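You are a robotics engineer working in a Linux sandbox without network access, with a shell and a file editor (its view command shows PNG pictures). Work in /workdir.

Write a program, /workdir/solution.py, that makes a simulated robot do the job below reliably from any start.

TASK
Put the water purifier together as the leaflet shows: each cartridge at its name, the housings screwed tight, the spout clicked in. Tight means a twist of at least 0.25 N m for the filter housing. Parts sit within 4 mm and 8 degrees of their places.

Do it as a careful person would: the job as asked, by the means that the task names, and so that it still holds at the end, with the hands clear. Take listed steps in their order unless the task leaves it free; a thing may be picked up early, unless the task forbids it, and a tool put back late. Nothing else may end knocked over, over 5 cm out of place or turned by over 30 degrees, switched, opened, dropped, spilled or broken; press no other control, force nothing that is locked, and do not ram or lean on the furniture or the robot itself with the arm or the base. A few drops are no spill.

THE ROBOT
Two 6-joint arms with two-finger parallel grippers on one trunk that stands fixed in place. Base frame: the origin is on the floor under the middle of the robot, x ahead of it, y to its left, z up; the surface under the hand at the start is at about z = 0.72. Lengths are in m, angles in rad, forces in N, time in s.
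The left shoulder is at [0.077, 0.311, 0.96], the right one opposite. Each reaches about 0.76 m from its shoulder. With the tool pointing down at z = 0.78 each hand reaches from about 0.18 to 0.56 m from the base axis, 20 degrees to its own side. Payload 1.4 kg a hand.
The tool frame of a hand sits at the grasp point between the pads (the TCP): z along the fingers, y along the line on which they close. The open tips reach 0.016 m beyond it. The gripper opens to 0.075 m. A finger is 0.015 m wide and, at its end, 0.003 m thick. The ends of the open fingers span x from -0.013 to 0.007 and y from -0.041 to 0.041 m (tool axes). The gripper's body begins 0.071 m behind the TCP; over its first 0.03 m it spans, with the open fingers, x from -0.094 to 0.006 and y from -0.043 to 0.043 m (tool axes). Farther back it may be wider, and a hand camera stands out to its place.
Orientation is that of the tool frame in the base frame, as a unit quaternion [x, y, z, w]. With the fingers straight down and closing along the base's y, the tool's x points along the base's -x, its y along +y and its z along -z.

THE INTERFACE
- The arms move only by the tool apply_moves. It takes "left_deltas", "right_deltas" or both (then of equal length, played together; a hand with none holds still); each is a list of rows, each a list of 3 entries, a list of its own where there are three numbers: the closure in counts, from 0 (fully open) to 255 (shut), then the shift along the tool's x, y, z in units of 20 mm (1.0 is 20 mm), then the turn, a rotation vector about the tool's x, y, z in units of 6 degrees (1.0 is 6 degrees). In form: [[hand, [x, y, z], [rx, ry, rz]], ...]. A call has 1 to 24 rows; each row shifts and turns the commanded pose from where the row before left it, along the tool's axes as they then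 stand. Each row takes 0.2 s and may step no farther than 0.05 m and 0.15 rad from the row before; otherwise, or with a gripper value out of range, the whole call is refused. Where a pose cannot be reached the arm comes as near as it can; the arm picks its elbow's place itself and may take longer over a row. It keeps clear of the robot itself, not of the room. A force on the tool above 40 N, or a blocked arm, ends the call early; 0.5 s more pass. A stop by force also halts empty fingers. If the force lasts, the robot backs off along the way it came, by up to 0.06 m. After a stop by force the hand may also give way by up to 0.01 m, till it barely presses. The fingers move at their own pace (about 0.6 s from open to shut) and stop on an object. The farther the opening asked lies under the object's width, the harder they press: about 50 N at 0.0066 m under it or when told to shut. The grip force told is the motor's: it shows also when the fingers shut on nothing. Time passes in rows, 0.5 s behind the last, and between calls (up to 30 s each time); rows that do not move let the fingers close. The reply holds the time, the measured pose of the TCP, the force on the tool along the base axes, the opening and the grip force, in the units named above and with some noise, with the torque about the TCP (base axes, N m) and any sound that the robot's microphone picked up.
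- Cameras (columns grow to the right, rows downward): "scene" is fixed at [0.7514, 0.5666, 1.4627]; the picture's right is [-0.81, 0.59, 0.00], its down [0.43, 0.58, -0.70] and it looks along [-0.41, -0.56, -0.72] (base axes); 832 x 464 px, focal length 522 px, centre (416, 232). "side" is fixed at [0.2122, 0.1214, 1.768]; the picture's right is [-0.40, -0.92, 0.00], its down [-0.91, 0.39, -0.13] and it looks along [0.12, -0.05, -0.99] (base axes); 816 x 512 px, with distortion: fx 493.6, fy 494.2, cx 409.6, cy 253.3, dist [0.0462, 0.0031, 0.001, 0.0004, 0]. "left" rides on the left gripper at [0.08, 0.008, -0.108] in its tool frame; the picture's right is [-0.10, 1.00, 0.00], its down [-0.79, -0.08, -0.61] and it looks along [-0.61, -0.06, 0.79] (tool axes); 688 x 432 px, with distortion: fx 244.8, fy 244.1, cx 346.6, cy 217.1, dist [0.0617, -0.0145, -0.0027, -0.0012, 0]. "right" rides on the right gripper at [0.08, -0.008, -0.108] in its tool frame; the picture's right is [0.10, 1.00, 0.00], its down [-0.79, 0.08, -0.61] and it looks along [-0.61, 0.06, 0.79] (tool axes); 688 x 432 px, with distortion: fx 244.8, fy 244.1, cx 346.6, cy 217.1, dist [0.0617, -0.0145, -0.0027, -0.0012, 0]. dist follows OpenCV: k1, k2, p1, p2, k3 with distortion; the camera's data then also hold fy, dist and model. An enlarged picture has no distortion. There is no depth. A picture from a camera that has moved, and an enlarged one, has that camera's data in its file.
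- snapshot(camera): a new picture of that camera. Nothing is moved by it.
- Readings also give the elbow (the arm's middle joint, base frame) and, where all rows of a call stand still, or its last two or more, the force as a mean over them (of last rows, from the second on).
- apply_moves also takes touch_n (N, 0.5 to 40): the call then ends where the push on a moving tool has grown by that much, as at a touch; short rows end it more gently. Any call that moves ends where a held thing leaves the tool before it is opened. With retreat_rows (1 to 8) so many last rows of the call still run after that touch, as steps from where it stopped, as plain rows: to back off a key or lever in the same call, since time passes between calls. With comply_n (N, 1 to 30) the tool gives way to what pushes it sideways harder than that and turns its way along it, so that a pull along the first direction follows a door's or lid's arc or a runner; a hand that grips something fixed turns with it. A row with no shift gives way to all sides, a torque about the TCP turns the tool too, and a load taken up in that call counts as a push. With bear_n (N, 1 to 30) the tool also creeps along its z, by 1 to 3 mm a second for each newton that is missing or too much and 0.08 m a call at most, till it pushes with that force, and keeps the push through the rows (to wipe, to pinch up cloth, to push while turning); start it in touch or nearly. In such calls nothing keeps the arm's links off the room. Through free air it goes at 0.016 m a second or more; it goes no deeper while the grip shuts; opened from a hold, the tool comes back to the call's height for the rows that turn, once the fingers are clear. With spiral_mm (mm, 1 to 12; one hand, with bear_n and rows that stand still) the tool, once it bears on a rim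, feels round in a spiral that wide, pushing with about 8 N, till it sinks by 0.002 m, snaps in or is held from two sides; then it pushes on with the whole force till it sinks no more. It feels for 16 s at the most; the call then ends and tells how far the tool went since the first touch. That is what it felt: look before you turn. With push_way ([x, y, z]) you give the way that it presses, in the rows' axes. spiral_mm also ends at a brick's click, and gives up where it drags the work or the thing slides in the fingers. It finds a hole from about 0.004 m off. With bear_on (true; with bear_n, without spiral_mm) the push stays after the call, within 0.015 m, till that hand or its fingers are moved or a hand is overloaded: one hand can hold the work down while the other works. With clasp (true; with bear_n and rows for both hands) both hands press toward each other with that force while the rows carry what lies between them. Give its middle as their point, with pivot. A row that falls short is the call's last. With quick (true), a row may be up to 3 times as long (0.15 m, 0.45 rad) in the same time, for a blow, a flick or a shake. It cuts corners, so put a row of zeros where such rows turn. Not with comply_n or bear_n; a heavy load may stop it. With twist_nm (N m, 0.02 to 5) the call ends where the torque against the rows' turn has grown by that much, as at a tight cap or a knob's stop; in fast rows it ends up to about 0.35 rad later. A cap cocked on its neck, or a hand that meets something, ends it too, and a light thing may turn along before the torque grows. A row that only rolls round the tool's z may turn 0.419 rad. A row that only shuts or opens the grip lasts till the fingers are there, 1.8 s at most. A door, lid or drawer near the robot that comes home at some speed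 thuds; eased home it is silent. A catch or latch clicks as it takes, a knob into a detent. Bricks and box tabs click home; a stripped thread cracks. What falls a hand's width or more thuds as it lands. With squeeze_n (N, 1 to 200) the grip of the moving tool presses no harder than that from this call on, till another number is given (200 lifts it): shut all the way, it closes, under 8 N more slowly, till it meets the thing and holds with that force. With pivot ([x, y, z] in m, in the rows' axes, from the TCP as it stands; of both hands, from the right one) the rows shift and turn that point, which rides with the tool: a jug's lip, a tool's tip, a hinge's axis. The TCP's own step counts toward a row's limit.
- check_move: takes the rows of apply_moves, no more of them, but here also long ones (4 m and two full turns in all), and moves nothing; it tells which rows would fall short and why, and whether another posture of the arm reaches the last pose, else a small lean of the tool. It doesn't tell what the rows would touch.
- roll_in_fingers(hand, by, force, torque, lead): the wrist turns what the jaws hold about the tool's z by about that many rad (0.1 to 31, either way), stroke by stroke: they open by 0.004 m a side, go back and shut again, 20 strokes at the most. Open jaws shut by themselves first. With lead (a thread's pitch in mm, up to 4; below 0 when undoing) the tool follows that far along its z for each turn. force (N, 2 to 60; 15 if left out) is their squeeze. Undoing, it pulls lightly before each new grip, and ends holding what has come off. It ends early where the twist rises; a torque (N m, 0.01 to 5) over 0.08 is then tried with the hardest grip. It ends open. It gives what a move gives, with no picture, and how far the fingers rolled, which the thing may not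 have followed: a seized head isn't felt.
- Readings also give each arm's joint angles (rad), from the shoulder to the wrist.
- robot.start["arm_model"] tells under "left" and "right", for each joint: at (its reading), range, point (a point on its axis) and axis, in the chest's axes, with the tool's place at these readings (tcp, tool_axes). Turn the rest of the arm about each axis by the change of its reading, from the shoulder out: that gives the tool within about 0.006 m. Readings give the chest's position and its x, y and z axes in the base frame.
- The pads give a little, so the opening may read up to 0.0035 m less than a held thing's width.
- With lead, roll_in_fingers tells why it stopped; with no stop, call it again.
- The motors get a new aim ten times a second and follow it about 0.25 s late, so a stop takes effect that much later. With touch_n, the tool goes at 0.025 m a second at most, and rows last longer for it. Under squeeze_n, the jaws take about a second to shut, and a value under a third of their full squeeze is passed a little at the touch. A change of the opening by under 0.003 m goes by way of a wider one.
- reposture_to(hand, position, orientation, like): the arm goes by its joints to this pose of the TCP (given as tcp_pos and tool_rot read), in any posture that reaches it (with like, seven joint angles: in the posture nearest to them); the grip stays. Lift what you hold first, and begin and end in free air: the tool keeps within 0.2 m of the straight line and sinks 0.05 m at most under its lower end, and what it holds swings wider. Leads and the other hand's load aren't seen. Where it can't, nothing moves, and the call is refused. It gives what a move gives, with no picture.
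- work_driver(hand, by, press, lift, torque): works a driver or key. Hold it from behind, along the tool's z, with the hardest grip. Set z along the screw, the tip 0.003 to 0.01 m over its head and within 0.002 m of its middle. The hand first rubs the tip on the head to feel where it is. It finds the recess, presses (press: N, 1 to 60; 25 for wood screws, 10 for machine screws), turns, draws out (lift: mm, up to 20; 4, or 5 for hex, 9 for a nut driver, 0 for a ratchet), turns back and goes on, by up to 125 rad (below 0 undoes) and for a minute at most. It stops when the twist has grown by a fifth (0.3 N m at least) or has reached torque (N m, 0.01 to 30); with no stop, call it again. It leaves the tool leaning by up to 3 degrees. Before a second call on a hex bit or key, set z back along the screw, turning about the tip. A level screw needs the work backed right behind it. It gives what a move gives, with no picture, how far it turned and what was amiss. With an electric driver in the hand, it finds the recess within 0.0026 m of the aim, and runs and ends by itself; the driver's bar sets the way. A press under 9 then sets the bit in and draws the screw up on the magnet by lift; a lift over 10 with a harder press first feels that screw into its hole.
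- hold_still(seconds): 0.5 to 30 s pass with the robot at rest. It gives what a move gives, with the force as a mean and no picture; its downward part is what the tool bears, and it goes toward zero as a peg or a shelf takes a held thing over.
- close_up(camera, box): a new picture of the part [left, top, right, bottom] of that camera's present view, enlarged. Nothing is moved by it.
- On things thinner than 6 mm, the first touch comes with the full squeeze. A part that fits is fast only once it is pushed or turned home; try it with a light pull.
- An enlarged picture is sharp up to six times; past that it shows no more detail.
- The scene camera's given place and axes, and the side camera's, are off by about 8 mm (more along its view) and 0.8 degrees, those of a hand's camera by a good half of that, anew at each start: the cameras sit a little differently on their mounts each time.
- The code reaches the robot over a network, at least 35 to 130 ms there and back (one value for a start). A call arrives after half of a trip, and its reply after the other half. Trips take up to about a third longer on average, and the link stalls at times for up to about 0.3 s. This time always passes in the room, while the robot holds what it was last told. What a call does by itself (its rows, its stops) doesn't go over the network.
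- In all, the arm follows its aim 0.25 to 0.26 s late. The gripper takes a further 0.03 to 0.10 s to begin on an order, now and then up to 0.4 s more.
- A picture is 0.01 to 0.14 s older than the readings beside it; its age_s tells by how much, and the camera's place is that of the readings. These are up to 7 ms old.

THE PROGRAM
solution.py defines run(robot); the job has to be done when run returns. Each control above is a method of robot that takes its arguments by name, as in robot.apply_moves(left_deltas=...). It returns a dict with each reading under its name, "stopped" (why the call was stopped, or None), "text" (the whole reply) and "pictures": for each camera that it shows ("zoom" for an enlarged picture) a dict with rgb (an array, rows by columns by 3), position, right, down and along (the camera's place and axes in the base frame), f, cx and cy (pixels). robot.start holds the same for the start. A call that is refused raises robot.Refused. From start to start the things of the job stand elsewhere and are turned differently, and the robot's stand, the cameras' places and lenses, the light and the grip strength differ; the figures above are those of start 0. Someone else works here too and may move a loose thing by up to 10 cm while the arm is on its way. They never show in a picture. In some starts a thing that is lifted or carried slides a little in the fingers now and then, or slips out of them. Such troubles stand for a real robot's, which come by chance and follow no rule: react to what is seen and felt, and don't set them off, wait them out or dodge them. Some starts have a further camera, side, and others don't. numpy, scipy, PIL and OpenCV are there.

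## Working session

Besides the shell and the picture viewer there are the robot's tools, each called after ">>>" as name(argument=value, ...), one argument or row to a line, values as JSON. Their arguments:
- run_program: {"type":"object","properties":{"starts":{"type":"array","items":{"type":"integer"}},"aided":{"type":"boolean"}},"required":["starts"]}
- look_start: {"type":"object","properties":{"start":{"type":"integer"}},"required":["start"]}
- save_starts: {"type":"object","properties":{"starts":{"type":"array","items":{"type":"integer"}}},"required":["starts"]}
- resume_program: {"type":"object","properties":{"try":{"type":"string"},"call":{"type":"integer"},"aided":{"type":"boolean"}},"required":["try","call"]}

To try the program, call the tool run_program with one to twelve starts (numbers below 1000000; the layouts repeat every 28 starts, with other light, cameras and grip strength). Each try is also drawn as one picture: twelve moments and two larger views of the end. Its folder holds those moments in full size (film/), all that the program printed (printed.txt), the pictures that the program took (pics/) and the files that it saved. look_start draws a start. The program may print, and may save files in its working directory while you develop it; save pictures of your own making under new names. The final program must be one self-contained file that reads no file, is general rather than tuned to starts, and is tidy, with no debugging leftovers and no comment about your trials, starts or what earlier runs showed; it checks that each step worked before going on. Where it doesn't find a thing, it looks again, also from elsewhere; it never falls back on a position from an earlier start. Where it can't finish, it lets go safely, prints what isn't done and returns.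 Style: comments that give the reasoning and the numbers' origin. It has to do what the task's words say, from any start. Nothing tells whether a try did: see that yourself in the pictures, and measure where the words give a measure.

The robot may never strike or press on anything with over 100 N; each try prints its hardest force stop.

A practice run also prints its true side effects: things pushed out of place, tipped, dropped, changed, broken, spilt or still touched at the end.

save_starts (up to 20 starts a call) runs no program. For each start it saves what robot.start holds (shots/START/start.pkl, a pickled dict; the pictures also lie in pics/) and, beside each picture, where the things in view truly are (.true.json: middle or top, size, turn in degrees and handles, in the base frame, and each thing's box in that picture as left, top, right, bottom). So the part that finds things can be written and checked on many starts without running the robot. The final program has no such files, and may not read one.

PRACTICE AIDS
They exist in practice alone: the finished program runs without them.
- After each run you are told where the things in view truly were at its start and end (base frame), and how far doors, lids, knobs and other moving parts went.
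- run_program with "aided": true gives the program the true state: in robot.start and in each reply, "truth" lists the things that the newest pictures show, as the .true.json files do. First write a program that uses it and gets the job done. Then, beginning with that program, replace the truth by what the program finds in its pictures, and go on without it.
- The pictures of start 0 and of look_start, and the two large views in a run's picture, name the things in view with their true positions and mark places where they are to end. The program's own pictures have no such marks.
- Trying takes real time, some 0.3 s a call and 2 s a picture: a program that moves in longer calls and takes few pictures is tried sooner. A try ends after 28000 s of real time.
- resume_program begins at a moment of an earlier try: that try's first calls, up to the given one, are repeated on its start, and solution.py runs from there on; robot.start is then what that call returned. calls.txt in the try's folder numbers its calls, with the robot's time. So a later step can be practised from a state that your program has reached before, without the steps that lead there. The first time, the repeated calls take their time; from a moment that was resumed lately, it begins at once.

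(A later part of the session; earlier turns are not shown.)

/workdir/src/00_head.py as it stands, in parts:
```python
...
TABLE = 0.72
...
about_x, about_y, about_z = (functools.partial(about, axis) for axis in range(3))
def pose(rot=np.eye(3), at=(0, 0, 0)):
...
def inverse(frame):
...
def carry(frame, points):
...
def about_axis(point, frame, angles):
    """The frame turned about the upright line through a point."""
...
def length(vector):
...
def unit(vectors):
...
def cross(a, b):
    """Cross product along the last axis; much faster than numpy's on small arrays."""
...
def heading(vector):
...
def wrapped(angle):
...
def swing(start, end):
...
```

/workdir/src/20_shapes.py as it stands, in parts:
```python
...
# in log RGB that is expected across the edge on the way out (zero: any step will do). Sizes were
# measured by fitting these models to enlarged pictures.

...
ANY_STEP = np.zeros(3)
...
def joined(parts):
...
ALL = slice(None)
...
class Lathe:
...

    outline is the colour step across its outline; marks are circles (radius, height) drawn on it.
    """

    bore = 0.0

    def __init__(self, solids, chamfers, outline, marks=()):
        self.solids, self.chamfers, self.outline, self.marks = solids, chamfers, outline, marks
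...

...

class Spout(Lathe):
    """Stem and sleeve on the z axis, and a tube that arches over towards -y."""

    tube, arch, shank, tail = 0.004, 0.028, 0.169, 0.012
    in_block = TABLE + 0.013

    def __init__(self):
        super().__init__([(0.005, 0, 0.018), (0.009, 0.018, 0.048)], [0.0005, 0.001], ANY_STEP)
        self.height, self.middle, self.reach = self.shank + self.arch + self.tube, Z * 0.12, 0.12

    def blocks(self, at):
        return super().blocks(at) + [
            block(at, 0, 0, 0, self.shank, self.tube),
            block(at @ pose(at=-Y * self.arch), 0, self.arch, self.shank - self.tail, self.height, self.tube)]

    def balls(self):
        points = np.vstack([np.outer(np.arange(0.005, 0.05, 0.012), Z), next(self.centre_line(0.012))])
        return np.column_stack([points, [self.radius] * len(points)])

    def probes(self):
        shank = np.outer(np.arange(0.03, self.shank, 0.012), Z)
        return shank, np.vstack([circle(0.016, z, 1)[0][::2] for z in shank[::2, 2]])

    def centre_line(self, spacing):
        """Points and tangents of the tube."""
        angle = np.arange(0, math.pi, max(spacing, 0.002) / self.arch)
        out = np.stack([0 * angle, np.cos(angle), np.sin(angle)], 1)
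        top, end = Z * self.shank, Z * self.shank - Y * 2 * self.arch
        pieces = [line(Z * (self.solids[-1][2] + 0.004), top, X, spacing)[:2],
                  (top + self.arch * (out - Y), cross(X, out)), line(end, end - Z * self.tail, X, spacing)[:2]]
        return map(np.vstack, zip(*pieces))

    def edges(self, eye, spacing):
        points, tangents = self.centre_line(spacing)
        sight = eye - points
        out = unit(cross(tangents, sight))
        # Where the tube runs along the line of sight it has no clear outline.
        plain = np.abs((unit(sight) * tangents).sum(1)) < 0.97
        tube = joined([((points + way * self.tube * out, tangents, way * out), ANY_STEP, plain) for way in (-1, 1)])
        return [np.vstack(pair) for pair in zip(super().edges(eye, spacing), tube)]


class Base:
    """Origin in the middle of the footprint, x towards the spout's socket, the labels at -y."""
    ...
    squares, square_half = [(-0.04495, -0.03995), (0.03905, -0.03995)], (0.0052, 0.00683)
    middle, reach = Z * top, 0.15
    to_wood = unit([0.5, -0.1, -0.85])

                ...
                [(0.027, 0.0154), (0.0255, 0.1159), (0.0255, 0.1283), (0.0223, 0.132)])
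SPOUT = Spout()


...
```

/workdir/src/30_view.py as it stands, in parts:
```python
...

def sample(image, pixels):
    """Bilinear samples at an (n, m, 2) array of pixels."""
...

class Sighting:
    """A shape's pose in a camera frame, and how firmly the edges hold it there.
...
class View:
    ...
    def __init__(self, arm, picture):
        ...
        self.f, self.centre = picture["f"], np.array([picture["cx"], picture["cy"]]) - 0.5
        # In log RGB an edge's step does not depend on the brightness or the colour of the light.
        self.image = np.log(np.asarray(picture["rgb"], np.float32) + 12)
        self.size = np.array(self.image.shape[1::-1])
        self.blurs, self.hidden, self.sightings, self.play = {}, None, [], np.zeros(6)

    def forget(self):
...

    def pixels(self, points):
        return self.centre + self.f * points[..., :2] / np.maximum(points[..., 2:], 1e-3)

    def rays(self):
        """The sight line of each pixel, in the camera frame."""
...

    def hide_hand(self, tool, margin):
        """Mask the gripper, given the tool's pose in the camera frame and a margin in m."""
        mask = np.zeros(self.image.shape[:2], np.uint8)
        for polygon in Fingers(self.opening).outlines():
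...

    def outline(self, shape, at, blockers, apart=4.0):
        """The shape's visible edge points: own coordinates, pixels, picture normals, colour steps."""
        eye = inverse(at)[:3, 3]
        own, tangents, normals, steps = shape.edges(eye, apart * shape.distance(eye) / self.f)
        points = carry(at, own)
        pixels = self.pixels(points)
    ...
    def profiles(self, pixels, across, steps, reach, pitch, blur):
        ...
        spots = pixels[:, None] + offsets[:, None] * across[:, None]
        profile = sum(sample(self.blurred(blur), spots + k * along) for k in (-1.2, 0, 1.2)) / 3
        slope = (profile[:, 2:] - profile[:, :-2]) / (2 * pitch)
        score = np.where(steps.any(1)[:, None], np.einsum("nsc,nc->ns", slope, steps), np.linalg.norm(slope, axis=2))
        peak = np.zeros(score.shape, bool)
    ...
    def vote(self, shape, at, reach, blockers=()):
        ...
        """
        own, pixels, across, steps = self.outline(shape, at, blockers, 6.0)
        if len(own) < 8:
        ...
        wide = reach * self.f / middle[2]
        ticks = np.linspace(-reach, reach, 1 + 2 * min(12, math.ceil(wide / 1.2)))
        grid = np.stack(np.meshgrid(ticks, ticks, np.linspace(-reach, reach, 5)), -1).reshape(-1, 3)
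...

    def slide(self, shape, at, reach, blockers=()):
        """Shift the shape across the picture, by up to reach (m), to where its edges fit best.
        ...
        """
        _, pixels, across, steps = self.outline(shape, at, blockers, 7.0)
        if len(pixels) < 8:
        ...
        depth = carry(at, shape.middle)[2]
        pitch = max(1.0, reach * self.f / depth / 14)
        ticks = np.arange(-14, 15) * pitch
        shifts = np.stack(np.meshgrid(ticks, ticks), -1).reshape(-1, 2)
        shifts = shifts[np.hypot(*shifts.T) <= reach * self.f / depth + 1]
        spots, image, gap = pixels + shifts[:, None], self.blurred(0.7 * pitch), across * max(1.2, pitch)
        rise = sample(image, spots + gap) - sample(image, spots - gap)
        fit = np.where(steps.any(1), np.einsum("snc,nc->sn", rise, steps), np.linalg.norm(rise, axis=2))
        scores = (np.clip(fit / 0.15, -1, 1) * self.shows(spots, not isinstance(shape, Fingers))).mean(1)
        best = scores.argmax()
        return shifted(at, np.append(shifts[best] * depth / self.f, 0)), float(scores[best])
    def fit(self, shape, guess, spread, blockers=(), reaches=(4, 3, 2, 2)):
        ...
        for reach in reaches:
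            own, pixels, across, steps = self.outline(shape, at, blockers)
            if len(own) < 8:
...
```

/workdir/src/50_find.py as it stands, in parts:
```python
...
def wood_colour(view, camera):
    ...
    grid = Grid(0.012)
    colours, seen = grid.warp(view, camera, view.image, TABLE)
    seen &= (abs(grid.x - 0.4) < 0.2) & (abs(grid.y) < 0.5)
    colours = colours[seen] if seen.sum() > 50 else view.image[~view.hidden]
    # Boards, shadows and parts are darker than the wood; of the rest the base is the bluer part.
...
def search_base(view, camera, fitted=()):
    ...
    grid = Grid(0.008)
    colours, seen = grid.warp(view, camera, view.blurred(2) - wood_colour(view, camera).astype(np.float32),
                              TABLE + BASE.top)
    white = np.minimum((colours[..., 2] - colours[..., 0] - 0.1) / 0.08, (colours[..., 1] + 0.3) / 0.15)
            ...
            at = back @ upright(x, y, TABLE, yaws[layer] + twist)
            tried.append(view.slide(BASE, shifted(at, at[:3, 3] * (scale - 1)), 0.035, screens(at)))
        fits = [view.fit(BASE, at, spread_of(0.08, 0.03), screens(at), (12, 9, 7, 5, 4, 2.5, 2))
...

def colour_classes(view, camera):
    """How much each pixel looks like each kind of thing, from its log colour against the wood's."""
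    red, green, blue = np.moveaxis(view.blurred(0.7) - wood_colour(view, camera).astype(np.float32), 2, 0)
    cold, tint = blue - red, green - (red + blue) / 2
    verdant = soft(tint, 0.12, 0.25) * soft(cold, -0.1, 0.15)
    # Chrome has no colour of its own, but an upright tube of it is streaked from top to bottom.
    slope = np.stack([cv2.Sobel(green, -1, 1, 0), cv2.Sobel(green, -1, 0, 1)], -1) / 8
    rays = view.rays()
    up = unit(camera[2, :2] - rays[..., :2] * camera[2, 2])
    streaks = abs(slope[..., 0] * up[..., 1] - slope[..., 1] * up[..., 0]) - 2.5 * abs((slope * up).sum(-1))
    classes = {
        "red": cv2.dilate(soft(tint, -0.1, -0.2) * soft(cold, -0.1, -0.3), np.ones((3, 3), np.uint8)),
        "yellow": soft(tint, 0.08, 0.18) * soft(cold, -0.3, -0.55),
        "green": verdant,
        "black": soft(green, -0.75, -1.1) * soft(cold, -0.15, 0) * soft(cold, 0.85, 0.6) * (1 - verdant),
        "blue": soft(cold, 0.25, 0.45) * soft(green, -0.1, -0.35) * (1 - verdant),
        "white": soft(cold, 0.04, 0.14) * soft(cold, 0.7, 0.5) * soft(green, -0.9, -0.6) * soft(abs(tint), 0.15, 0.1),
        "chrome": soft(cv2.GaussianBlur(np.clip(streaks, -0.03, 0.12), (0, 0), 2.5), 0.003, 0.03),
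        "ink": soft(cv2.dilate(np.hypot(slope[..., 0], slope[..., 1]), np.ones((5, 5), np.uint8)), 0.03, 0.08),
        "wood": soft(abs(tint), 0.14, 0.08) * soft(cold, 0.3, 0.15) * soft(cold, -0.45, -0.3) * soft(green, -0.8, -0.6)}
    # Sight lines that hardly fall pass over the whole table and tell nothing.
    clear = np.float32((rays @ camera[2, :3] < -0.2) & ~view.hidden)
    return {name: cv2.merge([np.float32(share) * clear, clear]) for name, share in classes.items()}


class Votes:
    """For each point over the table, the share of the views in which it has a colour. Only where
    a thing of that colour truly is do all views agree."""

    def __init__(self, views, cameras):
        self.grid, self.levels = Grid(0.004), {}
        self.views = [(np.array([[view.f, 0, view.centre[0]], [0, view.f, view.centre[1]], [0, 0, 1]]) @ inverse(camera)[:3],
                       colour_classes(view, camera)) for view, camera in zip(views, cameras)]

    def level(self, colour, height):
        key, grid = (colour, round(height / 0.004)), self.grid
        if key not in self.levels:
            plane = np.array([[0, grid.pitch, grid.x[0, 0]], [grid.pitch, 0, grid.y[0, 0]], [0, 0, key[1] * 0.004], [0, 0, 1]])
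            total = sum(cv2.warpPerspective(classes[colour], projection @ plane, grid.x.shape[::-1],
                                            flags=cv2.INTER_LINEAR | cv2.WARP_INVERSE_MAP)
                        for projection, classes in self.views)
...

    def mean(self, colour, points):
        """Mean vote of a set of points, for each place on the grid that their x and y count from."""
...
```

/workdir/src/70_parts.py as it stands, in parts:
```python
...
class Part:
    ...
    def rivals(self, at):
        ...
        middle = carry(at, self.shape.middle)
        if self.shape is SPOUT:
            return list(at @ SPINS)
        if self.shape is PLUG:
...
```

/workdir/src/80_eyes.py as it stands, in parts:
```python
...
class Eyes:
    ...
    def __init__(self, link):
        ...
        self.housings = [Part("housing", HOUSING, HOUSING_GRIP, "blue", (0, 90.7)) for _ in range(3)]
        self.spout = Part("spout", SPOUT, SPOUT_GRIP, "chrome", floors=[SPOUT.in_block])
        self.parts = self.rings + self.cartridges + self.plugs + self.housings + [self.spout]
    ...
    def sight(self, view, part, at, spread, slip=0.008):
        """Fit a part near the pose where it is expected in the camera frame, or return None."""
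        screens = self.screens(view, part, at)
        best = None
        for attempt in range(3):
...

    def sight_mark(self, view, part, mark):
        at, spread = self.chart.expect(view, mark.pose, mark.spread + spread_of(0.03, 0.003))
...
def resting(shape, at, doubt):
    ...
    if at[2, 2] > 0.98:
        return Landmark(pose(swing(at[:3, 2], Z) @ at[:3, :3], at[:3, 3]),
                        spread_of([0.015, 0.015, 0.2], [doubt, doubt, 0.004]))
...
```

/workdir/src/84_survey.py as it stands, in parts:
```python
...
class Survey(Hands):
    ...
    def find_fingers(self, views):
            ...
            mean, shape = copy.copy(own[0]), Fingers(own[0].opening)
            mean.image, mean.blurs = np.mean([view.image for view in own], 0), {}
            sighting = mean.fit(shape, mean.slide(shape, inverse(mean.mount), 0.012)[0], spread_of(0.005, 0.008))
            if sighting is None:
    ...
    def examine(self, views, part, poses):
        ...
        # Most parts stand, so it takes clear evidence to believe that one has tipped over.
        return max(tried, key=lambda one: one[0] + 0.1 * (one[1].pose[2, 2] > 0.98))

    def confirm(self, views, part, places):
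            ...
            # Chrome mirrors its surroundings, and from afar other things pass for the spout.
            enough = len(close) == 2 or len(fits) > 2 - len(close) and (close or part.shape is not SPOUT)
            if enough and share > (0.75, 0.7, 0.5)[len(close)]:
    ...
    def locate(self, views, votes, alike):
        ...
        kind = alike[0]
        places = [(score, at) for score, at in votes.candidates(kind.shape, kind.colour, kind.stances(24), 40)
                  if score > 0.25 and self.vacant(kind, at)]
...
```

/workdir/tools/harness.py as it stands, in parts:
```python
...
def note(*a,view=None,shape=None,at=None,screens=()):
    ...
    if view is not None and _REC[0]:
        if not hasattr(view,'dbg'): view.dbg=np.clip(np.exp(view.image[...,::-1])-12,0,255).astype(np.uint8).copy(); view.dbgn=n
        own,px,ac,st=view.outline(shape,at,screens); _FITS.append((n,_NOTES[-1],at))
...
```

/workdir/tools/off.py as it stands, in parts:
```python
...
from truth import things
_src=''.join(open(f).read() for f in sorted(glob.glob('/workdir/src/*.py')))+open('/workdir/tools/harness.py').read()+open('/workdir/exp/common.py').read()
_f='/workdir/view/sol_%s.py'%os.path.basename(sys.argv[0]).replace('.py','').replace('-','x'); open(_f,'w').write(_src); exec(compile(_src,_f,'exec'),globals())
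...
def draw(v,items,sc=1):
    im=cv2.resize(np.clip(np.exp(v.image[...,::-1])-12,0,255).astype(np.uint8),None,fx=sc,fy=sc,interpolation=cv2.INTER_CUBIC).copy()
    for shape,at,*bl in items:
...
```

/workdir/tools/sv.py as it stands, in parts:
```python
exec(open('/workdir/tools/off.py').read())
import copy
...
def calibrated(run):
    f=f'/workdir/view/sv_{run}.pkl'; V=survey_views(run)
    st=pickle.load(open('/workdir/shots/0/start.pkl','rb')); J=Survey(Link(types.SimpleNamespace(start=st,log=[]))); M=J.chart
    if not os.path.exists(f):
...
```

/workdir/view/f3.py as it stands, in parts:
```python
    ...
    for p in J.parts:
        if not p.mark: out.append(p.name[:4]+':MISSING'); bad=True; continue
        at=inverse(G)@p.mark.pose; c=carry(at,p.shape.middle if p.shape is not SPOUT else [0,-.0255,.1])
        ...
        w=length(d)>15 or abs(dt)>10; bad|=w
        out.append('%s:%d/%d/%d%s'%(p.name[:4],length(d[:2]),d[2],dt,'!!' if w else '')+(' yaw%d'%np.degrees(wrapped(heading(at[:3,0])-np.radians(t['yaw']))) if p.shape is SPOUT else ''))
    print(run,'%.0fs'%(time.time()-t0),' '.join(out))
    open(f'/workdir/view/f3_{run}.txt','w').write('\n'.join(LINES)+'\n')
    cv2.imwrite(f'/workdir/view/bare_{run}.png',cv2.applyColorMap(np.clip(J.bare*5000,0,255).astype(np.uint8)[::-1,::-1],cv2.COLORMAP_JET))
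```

View /workdir/view/m.png

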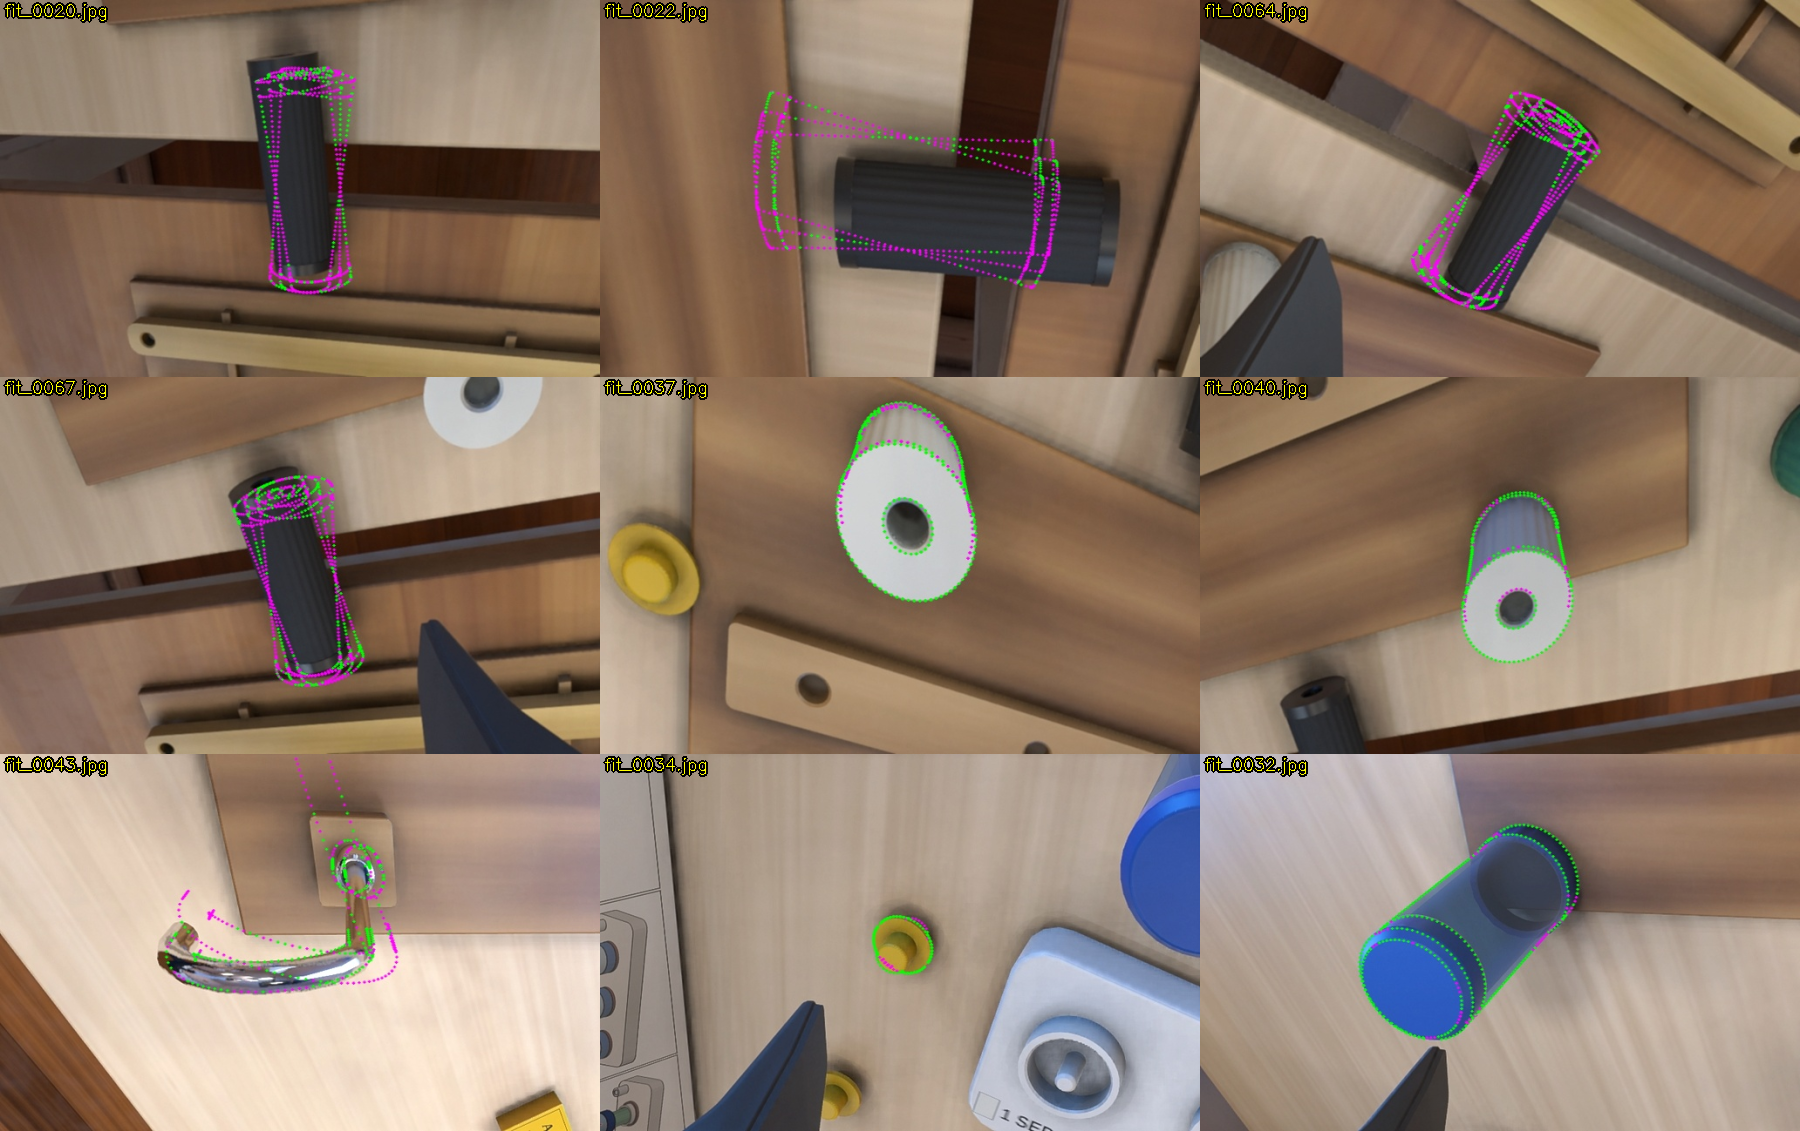

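```bash
cd /workdir; export OMP_NUM_THREADS=1; python3 - <<'E'
import re
s=open('src/30_view.py').read()
s=s.replace('''def sample(image, pixels):''','''# In log RGB an edge's step does not depend on the brightness or the colour of the light.
LOG = np.log(np.arange(256, dtype=np.float32) + 12)


def sample(image, pixels):''')
a=s.index("        # In log RGB an edge's step does not depend on the brightness or the colour of the light.\n        self.image"); b=s.index("    def pixels(self")
s=s[:a]+'''        self.rgb = np.ascontiguousarray(picture["rgb"], np.uint8)
        self.size = np.array(self.rgb.shape[1::-1])
        self.hidden, self.classes, self.edges, self.sightings, self.play = None, None, {}, [], np.zeros(6)

    def forget(self):
        """Free the picture; the sightings stay."""
        self.rgb = self.hidden = self.classes = self.edges = None

'''+s[b:]
a=s.index("    def rays(self"); b=s.index("    def hide_hand")
s=s[:a]+'''    def blurred(self, width, rows=ALL, columns=ALL):
        return cv2.GaussianBlur(cv2.LUT(self.rgb[rows, columns], LOG), (0, 0), width)

    def probe(self, spots, width):
        """Log colours at an (n, m, 2) array of pixels, blurring only the part of the picture they span."""
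        flat = spots.reshape(-1, 2)
        low = np.clip(flat.min(0) - 3 * width - 1, 0, self.size - 2).astype(int)
        high = np.clip(flat.max(0) + 3 * width + 2, low + 2, self.size).astype(int)
        return sample(self.blurred(max(width, 0.7), slice(low[1], high[1]), slice(low[0], high[0])), spots - low)

'''+s[b:]
s=s.replace("np.zeros(self.image.shape[:2], np.uint8)","np.zeros(self.rgb.shape[:2], np.uint8)")
s=s.replace('''        own, tangents, normals, steps = shape.edges(eye, apart * shape.distance(eye) / self.f)
''','''        # An outline hardly changes while the eye moves by a fiftieth of its distance.
        if shape not in self.edges or length(eye - self.edges[shape][0]) > 0.02 * shape.distance(eye):
            self.edges[shape] = eye, shape.edges(eye, 4 * shape.distance(eye) / self.f)
        own, tangents, normals, steps = (column[::thin] for column in self.edges[shape][1])
''').replace("def outline(self, shape, at, blockers, apart=4.0):","def outline(self, shape, at, blockers, thin=1):")
s=s.replace("self.outline(shape, at, blockers, 6.0)","self.outline(shape, at, blockers)").replace("self.outline(shape, at, blockers, 7.0)","self.outline(shape, at, blockers, 2)")
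s=s.replace('''        profile = sum(sample(self.blurred(blur), spots + k * along) for k in (-1.2, 0, 1.2)) / 3
''','''        profile = sum(np.split(self.probe(np.vstack([spots + k * along for k in (-1.2, 0, 1.2)]), blur), 3)) / 3
''')
s=s.replace('''        pitch = max(1.0, reach * self.f / depth / 14)
        ticks = np.arange(-14, 15) * pitch
''','''        pitch = max(1.0, reach * self.f / depth / steps_out)
        ticks = np.arange(-steps_out, steps_out + 1) * pitch
''').replace("def slide(self, shape, at, reach, blockers=()):","def slide(self, shape, at, reach, blockers=(), steps_out=8):")
s=s.replace('''        spots, image, gap = pixels + shifts[:, None], self.blurred(0.7 * pitch), across * max(1.2, pitch)
        rise = sample(image, spots + gap) - sample(image, spots - gap)
''','''        spots, gap = np.float32(pixels + shifts[:, None]), np.float32(across * max(1.2, pitch))
        rise = np.subtract(*np.split(self.probe(np.vstack([spots + gap, spots - gap]), 0.7 * pitch), 2))
''')
s=s.replace('''        fit = np.where(steps.any(1), np.einsum("snc,nc->sn", rise, steps), np.linalg.norm(rise, axis=2))
        scores = (np.clip(fit / 0.15, -1, 1) * self.shows(spots, not isinstance(shape, Fingers))).mean(1)
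''','''        scores = np.clip(expected_part(rise, steps) / 0.15, -1, 1).mean(1)
''')
s=s.replace('''np.where(steps.any(1)[:, None], np.einsum("nsc,nc->ns", slope, steps), np.linalg.norm(slope, axis=2))''','expected_part(slope, steps[:, None])')
s=s.replace('''class Sighting:''','''def expected_part(changes, steps):
    """The part of each change in colour that goes the expected way, or its size if any way will do."""
    ones = np.ones(3, np.float32)
    return np.where(steps.any(-1), (changes * np.float32(steps)) @ ones, np.sqrt((changes * changes) @ ones))


class Sighting:''')
s=s.replace('''min(12, math.ceil(wide / 1.2))''','''min(10, math.ceil(wide / 1.3))''')
open('src/30_view.py','w').write(s)

s=open('src/50_find.py').read()
s=s.replace('''    colours, seen = grid.warp(view, camera, view.image, TABLE)
''','''    colours, seen = grid.warp(view, camera, view.rgb, TABLE)
''').replace("colours = colours[seen] if seen.sum() > 50 else view.image[~view.hidden]","colours = LOG[colours[seen] if seen.sum() > 50 else view.rgb[~view.hidden]]")
s=s.replace("view.blurred(2) - wood_colour(view, camera).astype(np.float32),\n                              TABLE + BASE.top)","view.blurred(2) - wood_colour(view, camera), TABLE + BASE.top)")
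s=s.replace("0.035, screens(at))","0.035, screens(at), 14)")
a=s.index("def colour_classes"); b=s.index("    def mean(self")
s=s[:a]+'''def colour_classes(view, camera):
    """How much each pixel of the halved picture looks like each kind of thing (0 to 255), from its
    log colour against the wood's. "clear" tells which pixels count at all."""
    def halved(image):
        return cv2.resize(image, None, fx=0.5, fy=0.5, interpolation=cv2.INTER_AREA)

    image = view.blurred(0.7)
    red, green, blue = cv2.split(halved(image) - wood_colour(view, camera))
    cold, tint = blue - red, green - (red + blue) / 2
    verdant = soft(tint, 0.12, 0.25) * soft(cold, -0.1, 0.15)
    # Chrome has no colour of its own, but an upright tube of it is streaked from top to bottom.
    slope_x, slope_y = (cv2.Sobel(image[..., 1], -1, *order) / 8 for order in ((1, 0), (0, 1)))
    x, y = np.meshgrid(*(np.float32(np.arange(size) - centre) / view.f for size, centre in zip(view.size, view.centre)))
    up = camera[2, :3].tolist()
    up_x, up_y = up[0] - x * up[2], up[1] - y * up[2]
    streaks = (abs(slope_x * up_y - slope_y * up_x) - 2.5 * abs(slope_x * up_x + slope_y * up_y)) / (np.hypot(up_x, up_y) + 1e-6)
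    classes = {
        "red": cv2.dilate(soft(tint, -0.1, -0.2) * soft(cold, -0.1, -0.3), np.ones((2, 2), np.uint8)),
        "yellow": soft(tint, 0.08, 0.18) * soft(cold, -0.3, -0.55),
        "green": verdant,
        "black": soft(green, -0.75, -1.1) * soft(cold, -0.15, 0) * soft(cold, 0.85, 0.6) * (1 - verdant),
        "blue": soft(cold, 0.25, 0.45) * soft(green, -0.1, -0.35) * (1 - verdant),
        "white": soft(cold, 0.04, 0.14) * soft(cold, 0.7, 0.5) * soft(green, -0.9, -0.6) * soft(abs(tint), 0.15, 0.1),
        "chrome": soft(halved(cv2.GaussianBlur(np.clip(streaks, -0.03, 0.12), (0, 0), 2.5)), 0.003, 0.03),
        "ink": soft(halved(cv2.dilate(np.hypot(slope_x, slope_y), np.ones((5, 5), np.uint8))), 0.03, 0.08),
        "wood": soft(abs(tint), 0.14, 0.08) * soft(cold, 0.3, 0.15) * soft(cold, -0.45, -0.3) * soft(green, -0.8, -0.6),
        "clear": 1}
    # Sight lines that hardly fall pass over the whole table and tell nothing.
    clear = halved(np.float32((x * up[0] + y * up[1] + up[2] < -0.2) & ~view.hidden))
    return {name: np.uint8(255 * share * clear) for name, share in classes.items()}


class Votes:
    """For each point over the table, the share of the views in which it has a colour. Only where
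    a thing of that colour truly is do all views agree."""

    def __init__(self, views, cameras):
        self.grid, self.levels, self.views = Grid(0.004), {}, []
        for view, camera in zip(views, cameras):
            view.classes = view.classes or colour_classes(view, camera)
            lens = np.array([[view.f, 0, view.centre[0] - 0.5], [0, view.f, view.centre[1] - 0.5], [0, 0, 2]])
            self.views.append((lens @ inverse(camera)[:3], view.classes))

    def total(self, colour, height):
        grid = self.grid
        plane = np.array([[0, grid.pitch, grid.x[0, 0]], [grid.pitch, 0, grid.y[0, 0]], [0, 0, height], [0, 0, 1]])
        total = np.zeros(grid.x.shape, np.uint16)
        for projection, classes in self.views:
            total += cv2.warpPerspective(classes[colour], projection @ plane, grid.x.shape[::-1],
                                         flags=cv2.INTER_LINEAR | cv2.WARP_INVERSE_MAP)
        return total

    def level(self, colour, height):
        """A point that is in few views starts with most of a view against it."""
        height = round(height / 0.004) * 0.004
        if ("clear", height) not in self.levels:
            self.levels["clear", height] = self.total("clear", height) + np.float32(200)
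        if (colour, height) not in self.levels:
            self.levels = {key: level for key, level in self.levels.items() if key[0] in ("clear", colour)}
            self.levels[colour, height] = self.total(colour, height) / self.levels["clear", height]
        return self.levels[colour, height]

'''+s[b:]
open('src/50_find.py','w').write(s)

s=open('src/84_survey.py').read()
s=s.replace("mean.image, mean.blurs = np.mean([view.image for view in own], 0), {}","mean.rgb = np.uint8(np.exp(sum(LOG[view.rgb] for view in own) / len(own)) - 11.5)")
s=s.replace("mean.slide(shape, inverse(mean.mount), 0.012)","mean.slide(shape, inverse(mean.mount), 0.012, (), 14)")
s=s.replace("part.shape is not SPOUT","part is not self.spout")
s=s.replace("one[0] + 0.1 * (one[1].pose[2, 2] > 0.98))","one[0] + 0.12 * one[1].pose[2, 2])")
open('src/84_survey.py','w').write(s)

s=open('src/80_eyes.py').read()
a=s.index("        screens = self.screens(view, part, at)\n        best"); b=s.index("    def sight_mark")
s=s[:a]+'''        shape, screens = part.shape, self.screens(view, part, at)
        pixel = shape.distance(inverse(at)[:3, 3]) / view.f

        def starts():
            yield view.vote(shape, at, 0.003, screens)
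            slid = view.slide(shape, at, slip, screens)[0]
            # From coarse to fine, beginning at 4 mm, for when the part is also turned.
            rough = view.fit(shape, slid, spread, screens, np.geomspace(np.clip(0.004 / pixel, 4, 24), 4, 4))
            if rough:
                yield view.vote(shape, rough.pose, 0.002, screens)
            if not rough or best is None or best.support > 0.5:
                yield view.vote(shape, best.pose if best and best.support > 0.65 else slid, 0.006, screens)

        best = None
        for start in starts():
            fit = view.fit(shape, start, spread, screens)
            if fit and fit.count >= 14 and fit.support > (best.support if best else 0):
                best = fit
                if fit.support > shape.plain:
                    break
        return best if best and best.support > shape.plain - 0.2 else None

'''+s[b:]
s=s.replace('Part("spout", SPOUT, SPOUT_GRIP, "chrome", floors=[SPOUT.in_block])','Part("spout", STORED_SPOUT, SPOUT_GRIP, "chrome")')
open('src/80_eyes.py','w').write(s)

s=open('src/20_shapes.py').read()
s=s.replace('''    outline is the colour step across its outline; marks are circles (radius, height) drawn on it.
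    """

    bore = 0.0
''','''    outline is the colour step across its outline; marks are circles (radius, height) drawn on it.
    plain is the share of its edge points at which a good fit finds an edge.
    """

    bore, plain = 0.0, 0.85
''')
s=s.replace("    middle, reach = Z * top, 0.15\n","    middle, reach, plain = Z * top, 0.15, 0.85\n")
a=s.index("class Spout"); b=s.index("class Base:")
s=s[:a]+'''class Spout(Lathe):
    """Stem and sleeve on the z axis, and a tube that arches over towards -y. Only its edges
    between the heights low and high are fitted."""

    tube, arch, shank, tail, plain = 0.004, 0.028, 0.169, 0.012, 0.75

    def __init__(self, low=-1.0, high=1.0):
        super().__init__([(0.005, 0, 0.018), (0.009, 0.018, 0.048)], [0.0005, 0.001], ANY_STEP)
        self.height, self.middle, self.reach = self.shank + self.arch + self.tube, Z * 0.12, 0.12
        self.low, self.high = low, high

    def blocks(self, at):
        return super().blocks(at) + [
            block(at, 0, 0, 0, self.shank, self.tube),
            block(at @ pose(at=-Y * self.arch), 0, self.arch, self.shank - self.tail, self.height, self.tube)]

    def balls(self):
        points = np.vstack([np.outer(np.arange(0.005, 0.05, 0.012), Z), next(self.centre_line(0.012))])
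        return np.column_stack([points, [self.radius] * len(points)])

    def probes(self):
        shank = np.outer(np.arange(0.03, self.shank, 0.012), Z)
        return shank, np.vstack([circle(0.016, z, 1)[0][::2] for z in shank[::2, 2]])

    def centre_line(self, spacing):
        """Points and tangents of the tube."""
        angle = np.arange(0, math.pi, max(spacing, 0.002) / self.arch)
        out = np.stack([0 * angle, np.cos(angle), np.sin(angle)], 1)
        top, end = Z * self.shank, Z * self.shank - Y * 2 * self.arch
        pieces = [line(Z * (self.solids[-1][2] + 0.004), top, X, spacing)[:2],
                  (top + self.arch * (out - Y), cross(X, out)), line(end, end - Z * self.tail, X, spacing)[:2]]
        return map(np.vstack, zip(*pieces))

    def edges(self, eye, spacing):
        points, tangents = self.centre_line(spacing)
        sight = eye - points
        out = unit(cross(tangents, sight))
        # Where the tube runs along the line of sight it has no clear outline.
        across = np.abs((unit(sight) * tangents).sum(1)) < 0.97
        tube = joined([((points + way * self.tube * out, tangents, way * out), ANY_STEP, across) for way in (-1, 1)])
        columns = [np.vstack(pair) for pair in zip(super().edges(eye, spacing), tube)]
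        return [column[(columns[0][:, 2] > self.low) & (columns[0][:, 2] < self.high)] for column in columns]


class StoredSpout(Spout):
    """The spout as it comes: its stem in a square block, sagging towards the arch."""

    half_width, deep, sag = 0.02, 0.019, 0.023

    def __init__(self):
        super().__init__(low=0.02)

    def stance(self, tilt, yaw, floor):
        return upright(0, 0, TABLE + 0.013, yaw) @ pose(about_x(self.sag))

    def blocks(self, at):
        return super().blocks(at) + [block(at, self.half_width, self.half_width, -0.005, self.deep)]

    def edges(self, eye, spacing):
        sides = []
        for rot in about_x(-self.sag) @ about_z(np.arange(4) * math.pi / 2):
            ends = [rot @ [self.half_width, way * 0.9 * self.half_width, self.deep] for way in (-1, 1)]
            edge = line(*ends, rot[:, 0], spacing * 0.6)
            sides.append((edge, ANY_STEP, ~pierces(eye, edge[0], self.solids + [(self.tube, 0, self.shank)], 0, 1)))
        return [np.vstack(pair) for pair in zip(super().edges(eye, spacing), joined(sides))]


'''+s[b:]
s=s.replace("SPOUT = Spout()\n","SPOUT, STORED_SPOUT, SPOUT_FOOT = Spout(), StoredSpout(), Spout(high=0.11)\n")
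open('src/20_shapes.py','w').write(s)
s=open('src/70_parts.py').read()
s=s.replace('''        if self.shape is SPOUT:
            return list(at @ SPINS)''','''        if isinstance(self.shape, Spout):
            return list(about_axis(at[:3, 3], at, np.radians(np.arange(0, 360, 15))))''')
open('src/70_parts.py','w').write(s)
s=open('src/80_eyes.py').read()
s=s.replace("pose(swing(at[:3, 2], Z) @ at[:3, :3], at[:3, 3]),","at if shape is STORED_SPOUT else pose(swing(at[:3, 2], Z) @ at[:3, :3], at[:3, 3]),")
open('src/80_eyes.py','w').write(s)
for f in ('tools/harness.py','tools/off.py'):
    s=open(f).read()
    s=s.replace("np.clip(np.exp(view.image[...,::-1])-12,0,255).astype(np.uint8).copy()","view.rgb[...,::-1].copy()").replace("np.clip(np.exp(v.image[...,::-1])-12,0,255).astype(np.uint8)","v.rgb[...,::-1].copy()")
    open(f,'w').write(s)
E
cat > tools/replay.py <<'E'
"offline survey on the recorded pictures of a run; aimed looks are served from the recorded ones"
exec(open('/workdir/tools/off.py').read())
import time,resource
LINES=[]
def note(*a,**k):
    if a[0] in ('candidate','leaflet','examine','PEER'): LINES.append(' '.join(map(_fmt,a)))
def start_of(run): return int(run.split('start')[1])
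def replayed(run,keep=False):
    Zs=zooms(run); ns=sorted(Zs); wide=[n for n in ns if Zs[n][0]['args']['box'][2]-Zs[n][0]['args']['box'][0]>600]; near=[n for n in ns if n not in wide]
    st=pickle.load(open('/workdir/shots/0/start.pkl','rb')); st=dict(st); st.update({k:v for k,v in getlog(run)[0]['res'].items() if k!='pictures'})
    for h in SIDE: st['pictures'][h].update(getlog(run)[0]['res']['pictures'][h])
    class S(Survey):
        def park(s,arm): pass
        def get(s,n):
            v=oldview(run,n,s if s.chart.fingers else None); v.arm=s.arms[v.arm.side<0]; v.n=n
            if keep: v.forget=lambda:None; s.kept.append(v)
            return v
        def tour(s):
            k=s.tours%(len(wide)//12); s.tours+=1
            if s.tours>1: note('PEER','tour')
            return [s.get(n) for n in wide[12*k:12*k+12]]
        def peer(s,part,at,earlier):
            best=(0,wide[0])
            for n in near:
                if n in [getattr(v,'n') for v in earlier]: continue
                v=s.get(n); u=v.pixels(carry(inverse(s.chart.camera(v))@at,part.shape.balls()[:,:3])); sc=v.shows(u).mean()**3*v.f
                if keep: s.kept.pop()
                best=max(best,(sc,n))
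            note('PEER',best); return s.get(best[1])
    J=S(Link(types.SimpleNamespace(start=st,log=[]))); J.kept=[]; J.survey(); return J
def judge(J,s):
    T=things(s%28); out=[]
    b=[t for t in T if 'base' in t['name']][0]; G=J.base.mark.pose@inverse(upright(*b['centre'][:2],TABLE,np.radians(b['yaw'])))
    for p in J.parts:
        if not p.mark: out.append(p.name[:4]+':MISSING'); continue
        at=inverse(G)@p.mark.pose; sp=p is J.spout; c=carry(at,p.shape.middle if not sp else [0,-.0235,.1])
        t=min([t for t in T if p.name in t['name'] and 'board' not in t['name']],key=lambda t:length(c-t['centre']))
        d=(c-t['centre'])*1e3; dt=np.degrees(np.arccos(min(1,at[2,2])))-t['tilt']
        w=length(d)>15 or abs(dt)>10
        out.append('%s:%d/%d/%d%s'%(p.name[:4],length(d[:2]),d[2],dt,'!!' if w else '')+(' yaw%d'%np.degrees(wrapped(heading(at[:3,0])-np.radians(t['yaw']))) if sp else ''))
    return ' '.join(out)
E
cat > view/f4.py <<'E'
exec(open('/workdir/tools/replay.py').read())
for run in sys.argv[1:]:
    t0=time.process_time(); LINES.clear(); J=replayed(run)
    print(run,'%.0fs'%(time.process_time()-t0),resource.getrusage(0).ru_maxrss//1024,'MB',judge(J,start_of(run)),'peers',sum('PEER' in l for l in LINES))
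    open(f'/workdir/view/f3_{run}.txt','w').write('\n'.join(LINES)+'\n')
E
(python3 view/f4.py 025_start{30,35} > view/o1.txt 2>&1 &  python3 view/f4.py 025_start{38,40} > view/o2.txt 2>&1; wait); cat view/o1.txt view/o2.txt; grep -h -E "examine|PEER" view/f3_025_start{30,35,38,40}.txt | grep -v ring | cut -c1-120
```

```text
025_start30 67s 192 MB seal:2/-1/0 seal:1/0/0 seal:2/-1/0 sedi:2/0/0 carb:2/0/0 mine:2/1/0 end :2/0/0 end :1/-2/0 end :0/0/0 hous:0/0/0 hous:0/-1/0 hous:2/-1/0 spou:1/-2/0 yaw0 peers 11
025_start35 37s 192 MB seal:1/1/0 seal:2/2/0 seal:1/0/0 sedi:2/1/0 carb:2/0/0 mine:1/1/0 end :0/1/0 end :2/-2/175!! end :0/1/0 hous:2/0/0 hous:3/1/0 hous:3/-2/0 spou:6/0/0 yaw-4 peers 1
025_start38 41s 130 MB seal:0/0/0 seal:0/0/0 seal:0/0/0 sedi:1/0/0 carb:1/1/0 mine:1/1/0 end :0/0/0 end :1/0/0 end :1/0/0 hous:0/0/0 hous:1/0/0 hous:1/-1/0 spou:0/-4/0 yaw0 peers 2
025_start40 59s 157 MB seal:2/3/1 seal:2/1/0 seal:2/3/0 sedi:2/0/3 carb:2/0/0 mine:2/3/0 end :3/3/0 end :2/2/50!! end :2/-1/0 hous:0/2/0 hous:1/-3/1 hous:1/0/0 spou:37/-2/0!! yaw90 peers 5
examine mineral cartridge ((0.7935 4)) 4 [0.312 0.308 0.774] [0. 0. 1.]
examine carbon cartridge ((0.4391 1) (0.433 1) (0.7866 2)) 2 [0.516 0.412 0.742] [-0. -1.  0.]
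PEER (1087 22)
examine carbon cartridge ((0.1216 1) (0.1233 1) (0.2209 2)) 3 [0.516 0.412 0.742] [ 0.13  -0.992  0.   ]
examine carbon cartridge ((0 0) (0 0) (0.3375 1)) 2 [0.516 0.384 0.742] [-0. -1.  0.]
PEER (1087 22)
examine carbon cartridge ((0 0) (0.09402 1) (0 0)) 3 [0.516 0.384 0.742] [-0.13  -0.992  0.   ]
examine carbon cartridge ((0 0) (0.3373 1) (0 0)) 2 [0.516 0.44  0.742] [-0.13  -0.992  0.   ]
PEER (1087 22)
examine carbon cartridge ((0.09462 1) (0 0) (0 0)) 3 [0.516 0.44  0.742] [ 0.13  -0.992  0.   ]
examine carbon cartridge ((0.5238 4) (0 0) (0.1009 1)) 5 [ 0.184 -0.152  0.742] [0. 1. 0.]
PEER (989 27)
examine carbon cartridge ((0.2465 3) (0 0) (0 0)) 5 [ 0.184 -0.152  0.742] [0. 1. 0.]
examine housing ((0.8454 5)) 5 [ 0.344 -0.236  0.79 ] [0. 0. 1.]
examine housing ((0.8639 5)) 5 [ 0.444 -0.164  0.79 ] [0. 0. 1.]
examine housing ((0.9507 1)) 1 [ 0.6   -0.384  0.79 ] [0. 0. 1.]
PEER (890.7 32)
examine housing ((0.8299 2)) 2 [ 0.6   -0.384  0.79 ] [0. 0. 1.]
examine end plug ((0.7746 4) (0.6137 3) (0.5116 3)) 5 [0.352 0.256 0.738] [0. 0. 1.]
examine end plug ((0.9385 5)) 5 [0.608 0.068 0.738] [0. 0. 1.]
examine end plug ((0.4262 1) (0 0) (0.3331 1)) 2 [ 0.492 -0.716  0.737] [-0.446 -0.772 -0.454]
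PEER (0 103)
examine end plug ((0.4262 1) (0 0) (0.3331 1)) 2 [ 0.492 -0.716  0.737] [-0.446 -0.772 -0.454]
PEER (0 101)
examine end plug ((0.4262 1) (0 0) (0.3331 1)) 2 [ 0.492 -0.716  0.737] [-0.446 -0.772 -0.454]
examine sediment cartridge ((0.7927 5)) 5 [0.428 0.312 0.774] [0. 0. 1.]
examine spout ((0.9125 2)) 2 [ 0.405 -0.467  0.853] [-0.022  0.006  1.   ]
PEER (673.8 43)
examine spout ((0.8115 3) (0.8082 3) (0.2804 2)) 3 [ 0.405 -0.467  0.853] [-0.022  0.006  1.   ]
PEER tour
examine carbon cartridge ((0.6898 4) (0.6842 4) (0.6312 4)) 5 [0.516 0.412 0.742] [-0. -1.  0.]
PEER (1087 22)
examine carbon cartridge ((0.7386 4) (0.2933 3) (0.2583 3)) 5 [0.516 0.412 0.742] [ 0.13  -0.992  0.   ]
examine end plug ((0.628 3) (0.5536 3) (0.5504 3)) 5 [ 0.576 -0.032  0.738] [0. 0. 1.]
PEER (1126 34)
examine end plug ((0.8605 4)) 5 [ 0.576 -0.032  0.738] [0. 0. 1.]
examine mineral cartridge ((0.9298 5)) 5 [0.216 0.076 0.742] [-0.992  0.13   0.   ]
examine carbon cartridge ((0.8873 5)) 5 [0.5   0.312 0.774] [0. 0. 1.]
examine housing ((0.8475 5)) 5 [ 0.388 -0.3    0.79 ] [0. 0. 1.]
examine housing ((0.8284 3)) 3 [ 0.28  -0.324  0.79 ] [0. 0. 1.]
examine housing ((0.8922 4)) 4 [ 0.512 -0.368  0.79 ] [0. 0. 1.]
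examine end plug ((0.9997 5)) 5 [ 0.252 -0.052  0.738] [0. 0. 1.]
examine end plug ((0.9149 5)) 5 [0.38  0.26  0.738] [ 0.  0. -1.]
examine end plug ((0.9899 5)) 5 [0.212 0.016 0.737] [0.692 0.399 0.602]
examine sediment cartridge ((0.8 3)) 3 [0.344 0.376 0.774] [0. 0. 1.]
examine spout ((0.7669 3) (0.758 3) (0.6945 3)) 3 [ 0.329 -0.44   0.853] [-0.023  0.     1.   ]
PEER (825 26)
examine spout ((0.7449 4) (0.4325 3) (0.3708 3)) 4 [ 0.329 -0.44   0.853] [-0.023  0.     1.   ]
examine mineral cartridge ((0.9242 2)) 2 [0.224 0.412 0.742] [ 0.992 -0.13   0.   ]
PEER (986.7 20)
examine mineral cartridge ((0.905 3)) 3 [0.224 0.412 0.742] [ 0.992 -0.13   0.   ]
examine carbon cartridge ((0.8244 4) (0 0)) 4 [0.508 0.5   0.774] [0. 0. 1.]
examine housing ((0.9252 5)) 5 [ 0.264 -0.088  0.75 ] [ 0.     1.    -0.012]
examine housing ((0.8476 5)) 5 [ 0.396 -0.304  0.79 ] [0. 0. 1.]
examine housing ((0.9164 5)) 5 [ 0.56  -0.144  0.75 ] [ 0.131  0.991 -0.012]
examine end plug ((0.9996 3)) 3 [0.236 0.244 0.738] [0. 0. 1.]
examine end plug ((0.8313 4) (0.3789 2) (0.7253 4)) 5 [0.6   0.304 0.738] [0. 0. 1.]
examine end plug ((0.9187 3)) 3 [0.564 0.364 0.738] [0. 0. 1.]
examine sediment cartridge ((0.7711 3)) 3 [0.456 0.44  0.774] [0. 0. 1.]
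examine spout ((0.7491 4) (0.727 4) (0.5021 3)) 4 [ 0.285 -0.311  0.853] [-0.022  0.006  1.   ]
PEER (682.6 26)
examine spout ((0.7795 5) (0.5218 4) (0.2691 2)) 5 [ 0.285 -0.311  0.853] [-0.022  0.006  1.   ]
PEER (659.6 69)
examine mineral cartridge ((0.9048 4)) 4 [0.328 0.352 0.774] [0. 0. 1.]
examine carbon cartridge ((0.8972 5)) 5 [0.556 0.264 0.774] [0. 0. 1.]
examine housing ((0.5984 3)) 4 [ 0.38  -0.428  0.79 ] [0. 0. 1.]
PEER (786.9 20)
examine housing ((0.2992 3)) 5 [ 0.38  -0.428  0.79 ] [0. 0. 1.]
examine housing ((0.8811 5)) 5 [ 0.336 -0.208  0.75 ] [ 0.13   0.991 -0.012]
examine housing ((0.8147 2) (0.344 1) (0.7287 2)) 2 [ 0.62  -0.428  0.75 ] [ 0.866 -0.5   -0.012]
PEER (946.8 26)
examine housing ((0.07161 1) (0.8281 3) (0.07408 1)) 3 [ 0.62  -0.428  0.75 ] [-0.866  0.5   -0.012]
examine end plug ((0.7934 4) (0.804 4) (0.7157 4)) 5 [0.388 0.296 0.738] [0. 0. 1.]
examine end plug ((0.63 4) (0.771 4) (0.615 4)) 5 [ 0.364 -0.008  0.737] [-0.799  0.     0.602]
examine end plug ((0.9997 5)) 5 [0.62  0.148 0.738] [0. 0. 1.]
examine sediment cartridge ((0.8462 5) (0.8433 5) (0.272 2)) 5 [0.528 0.356 0.742] [-0.131 -0.991  0.   ]
examine spout ((0.7432 3) (0.6618 3) (0.6645 3)) 3 [ 0.322 -0.439  0.853] [-0.02   0.011  1.   ]
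PEER (741.3 62)
examine spout ((0.7457 4) (0.7848 4) (0.7248 4)) 4 [ 0.322 -0.439  0.853] [-0.02   0.011  1.   ]
PEER tour
examine housing ((0.7973 5) (0 0)) 5 [ 0.384 -0.44   0.79 ] [0. 0. 1.]
```

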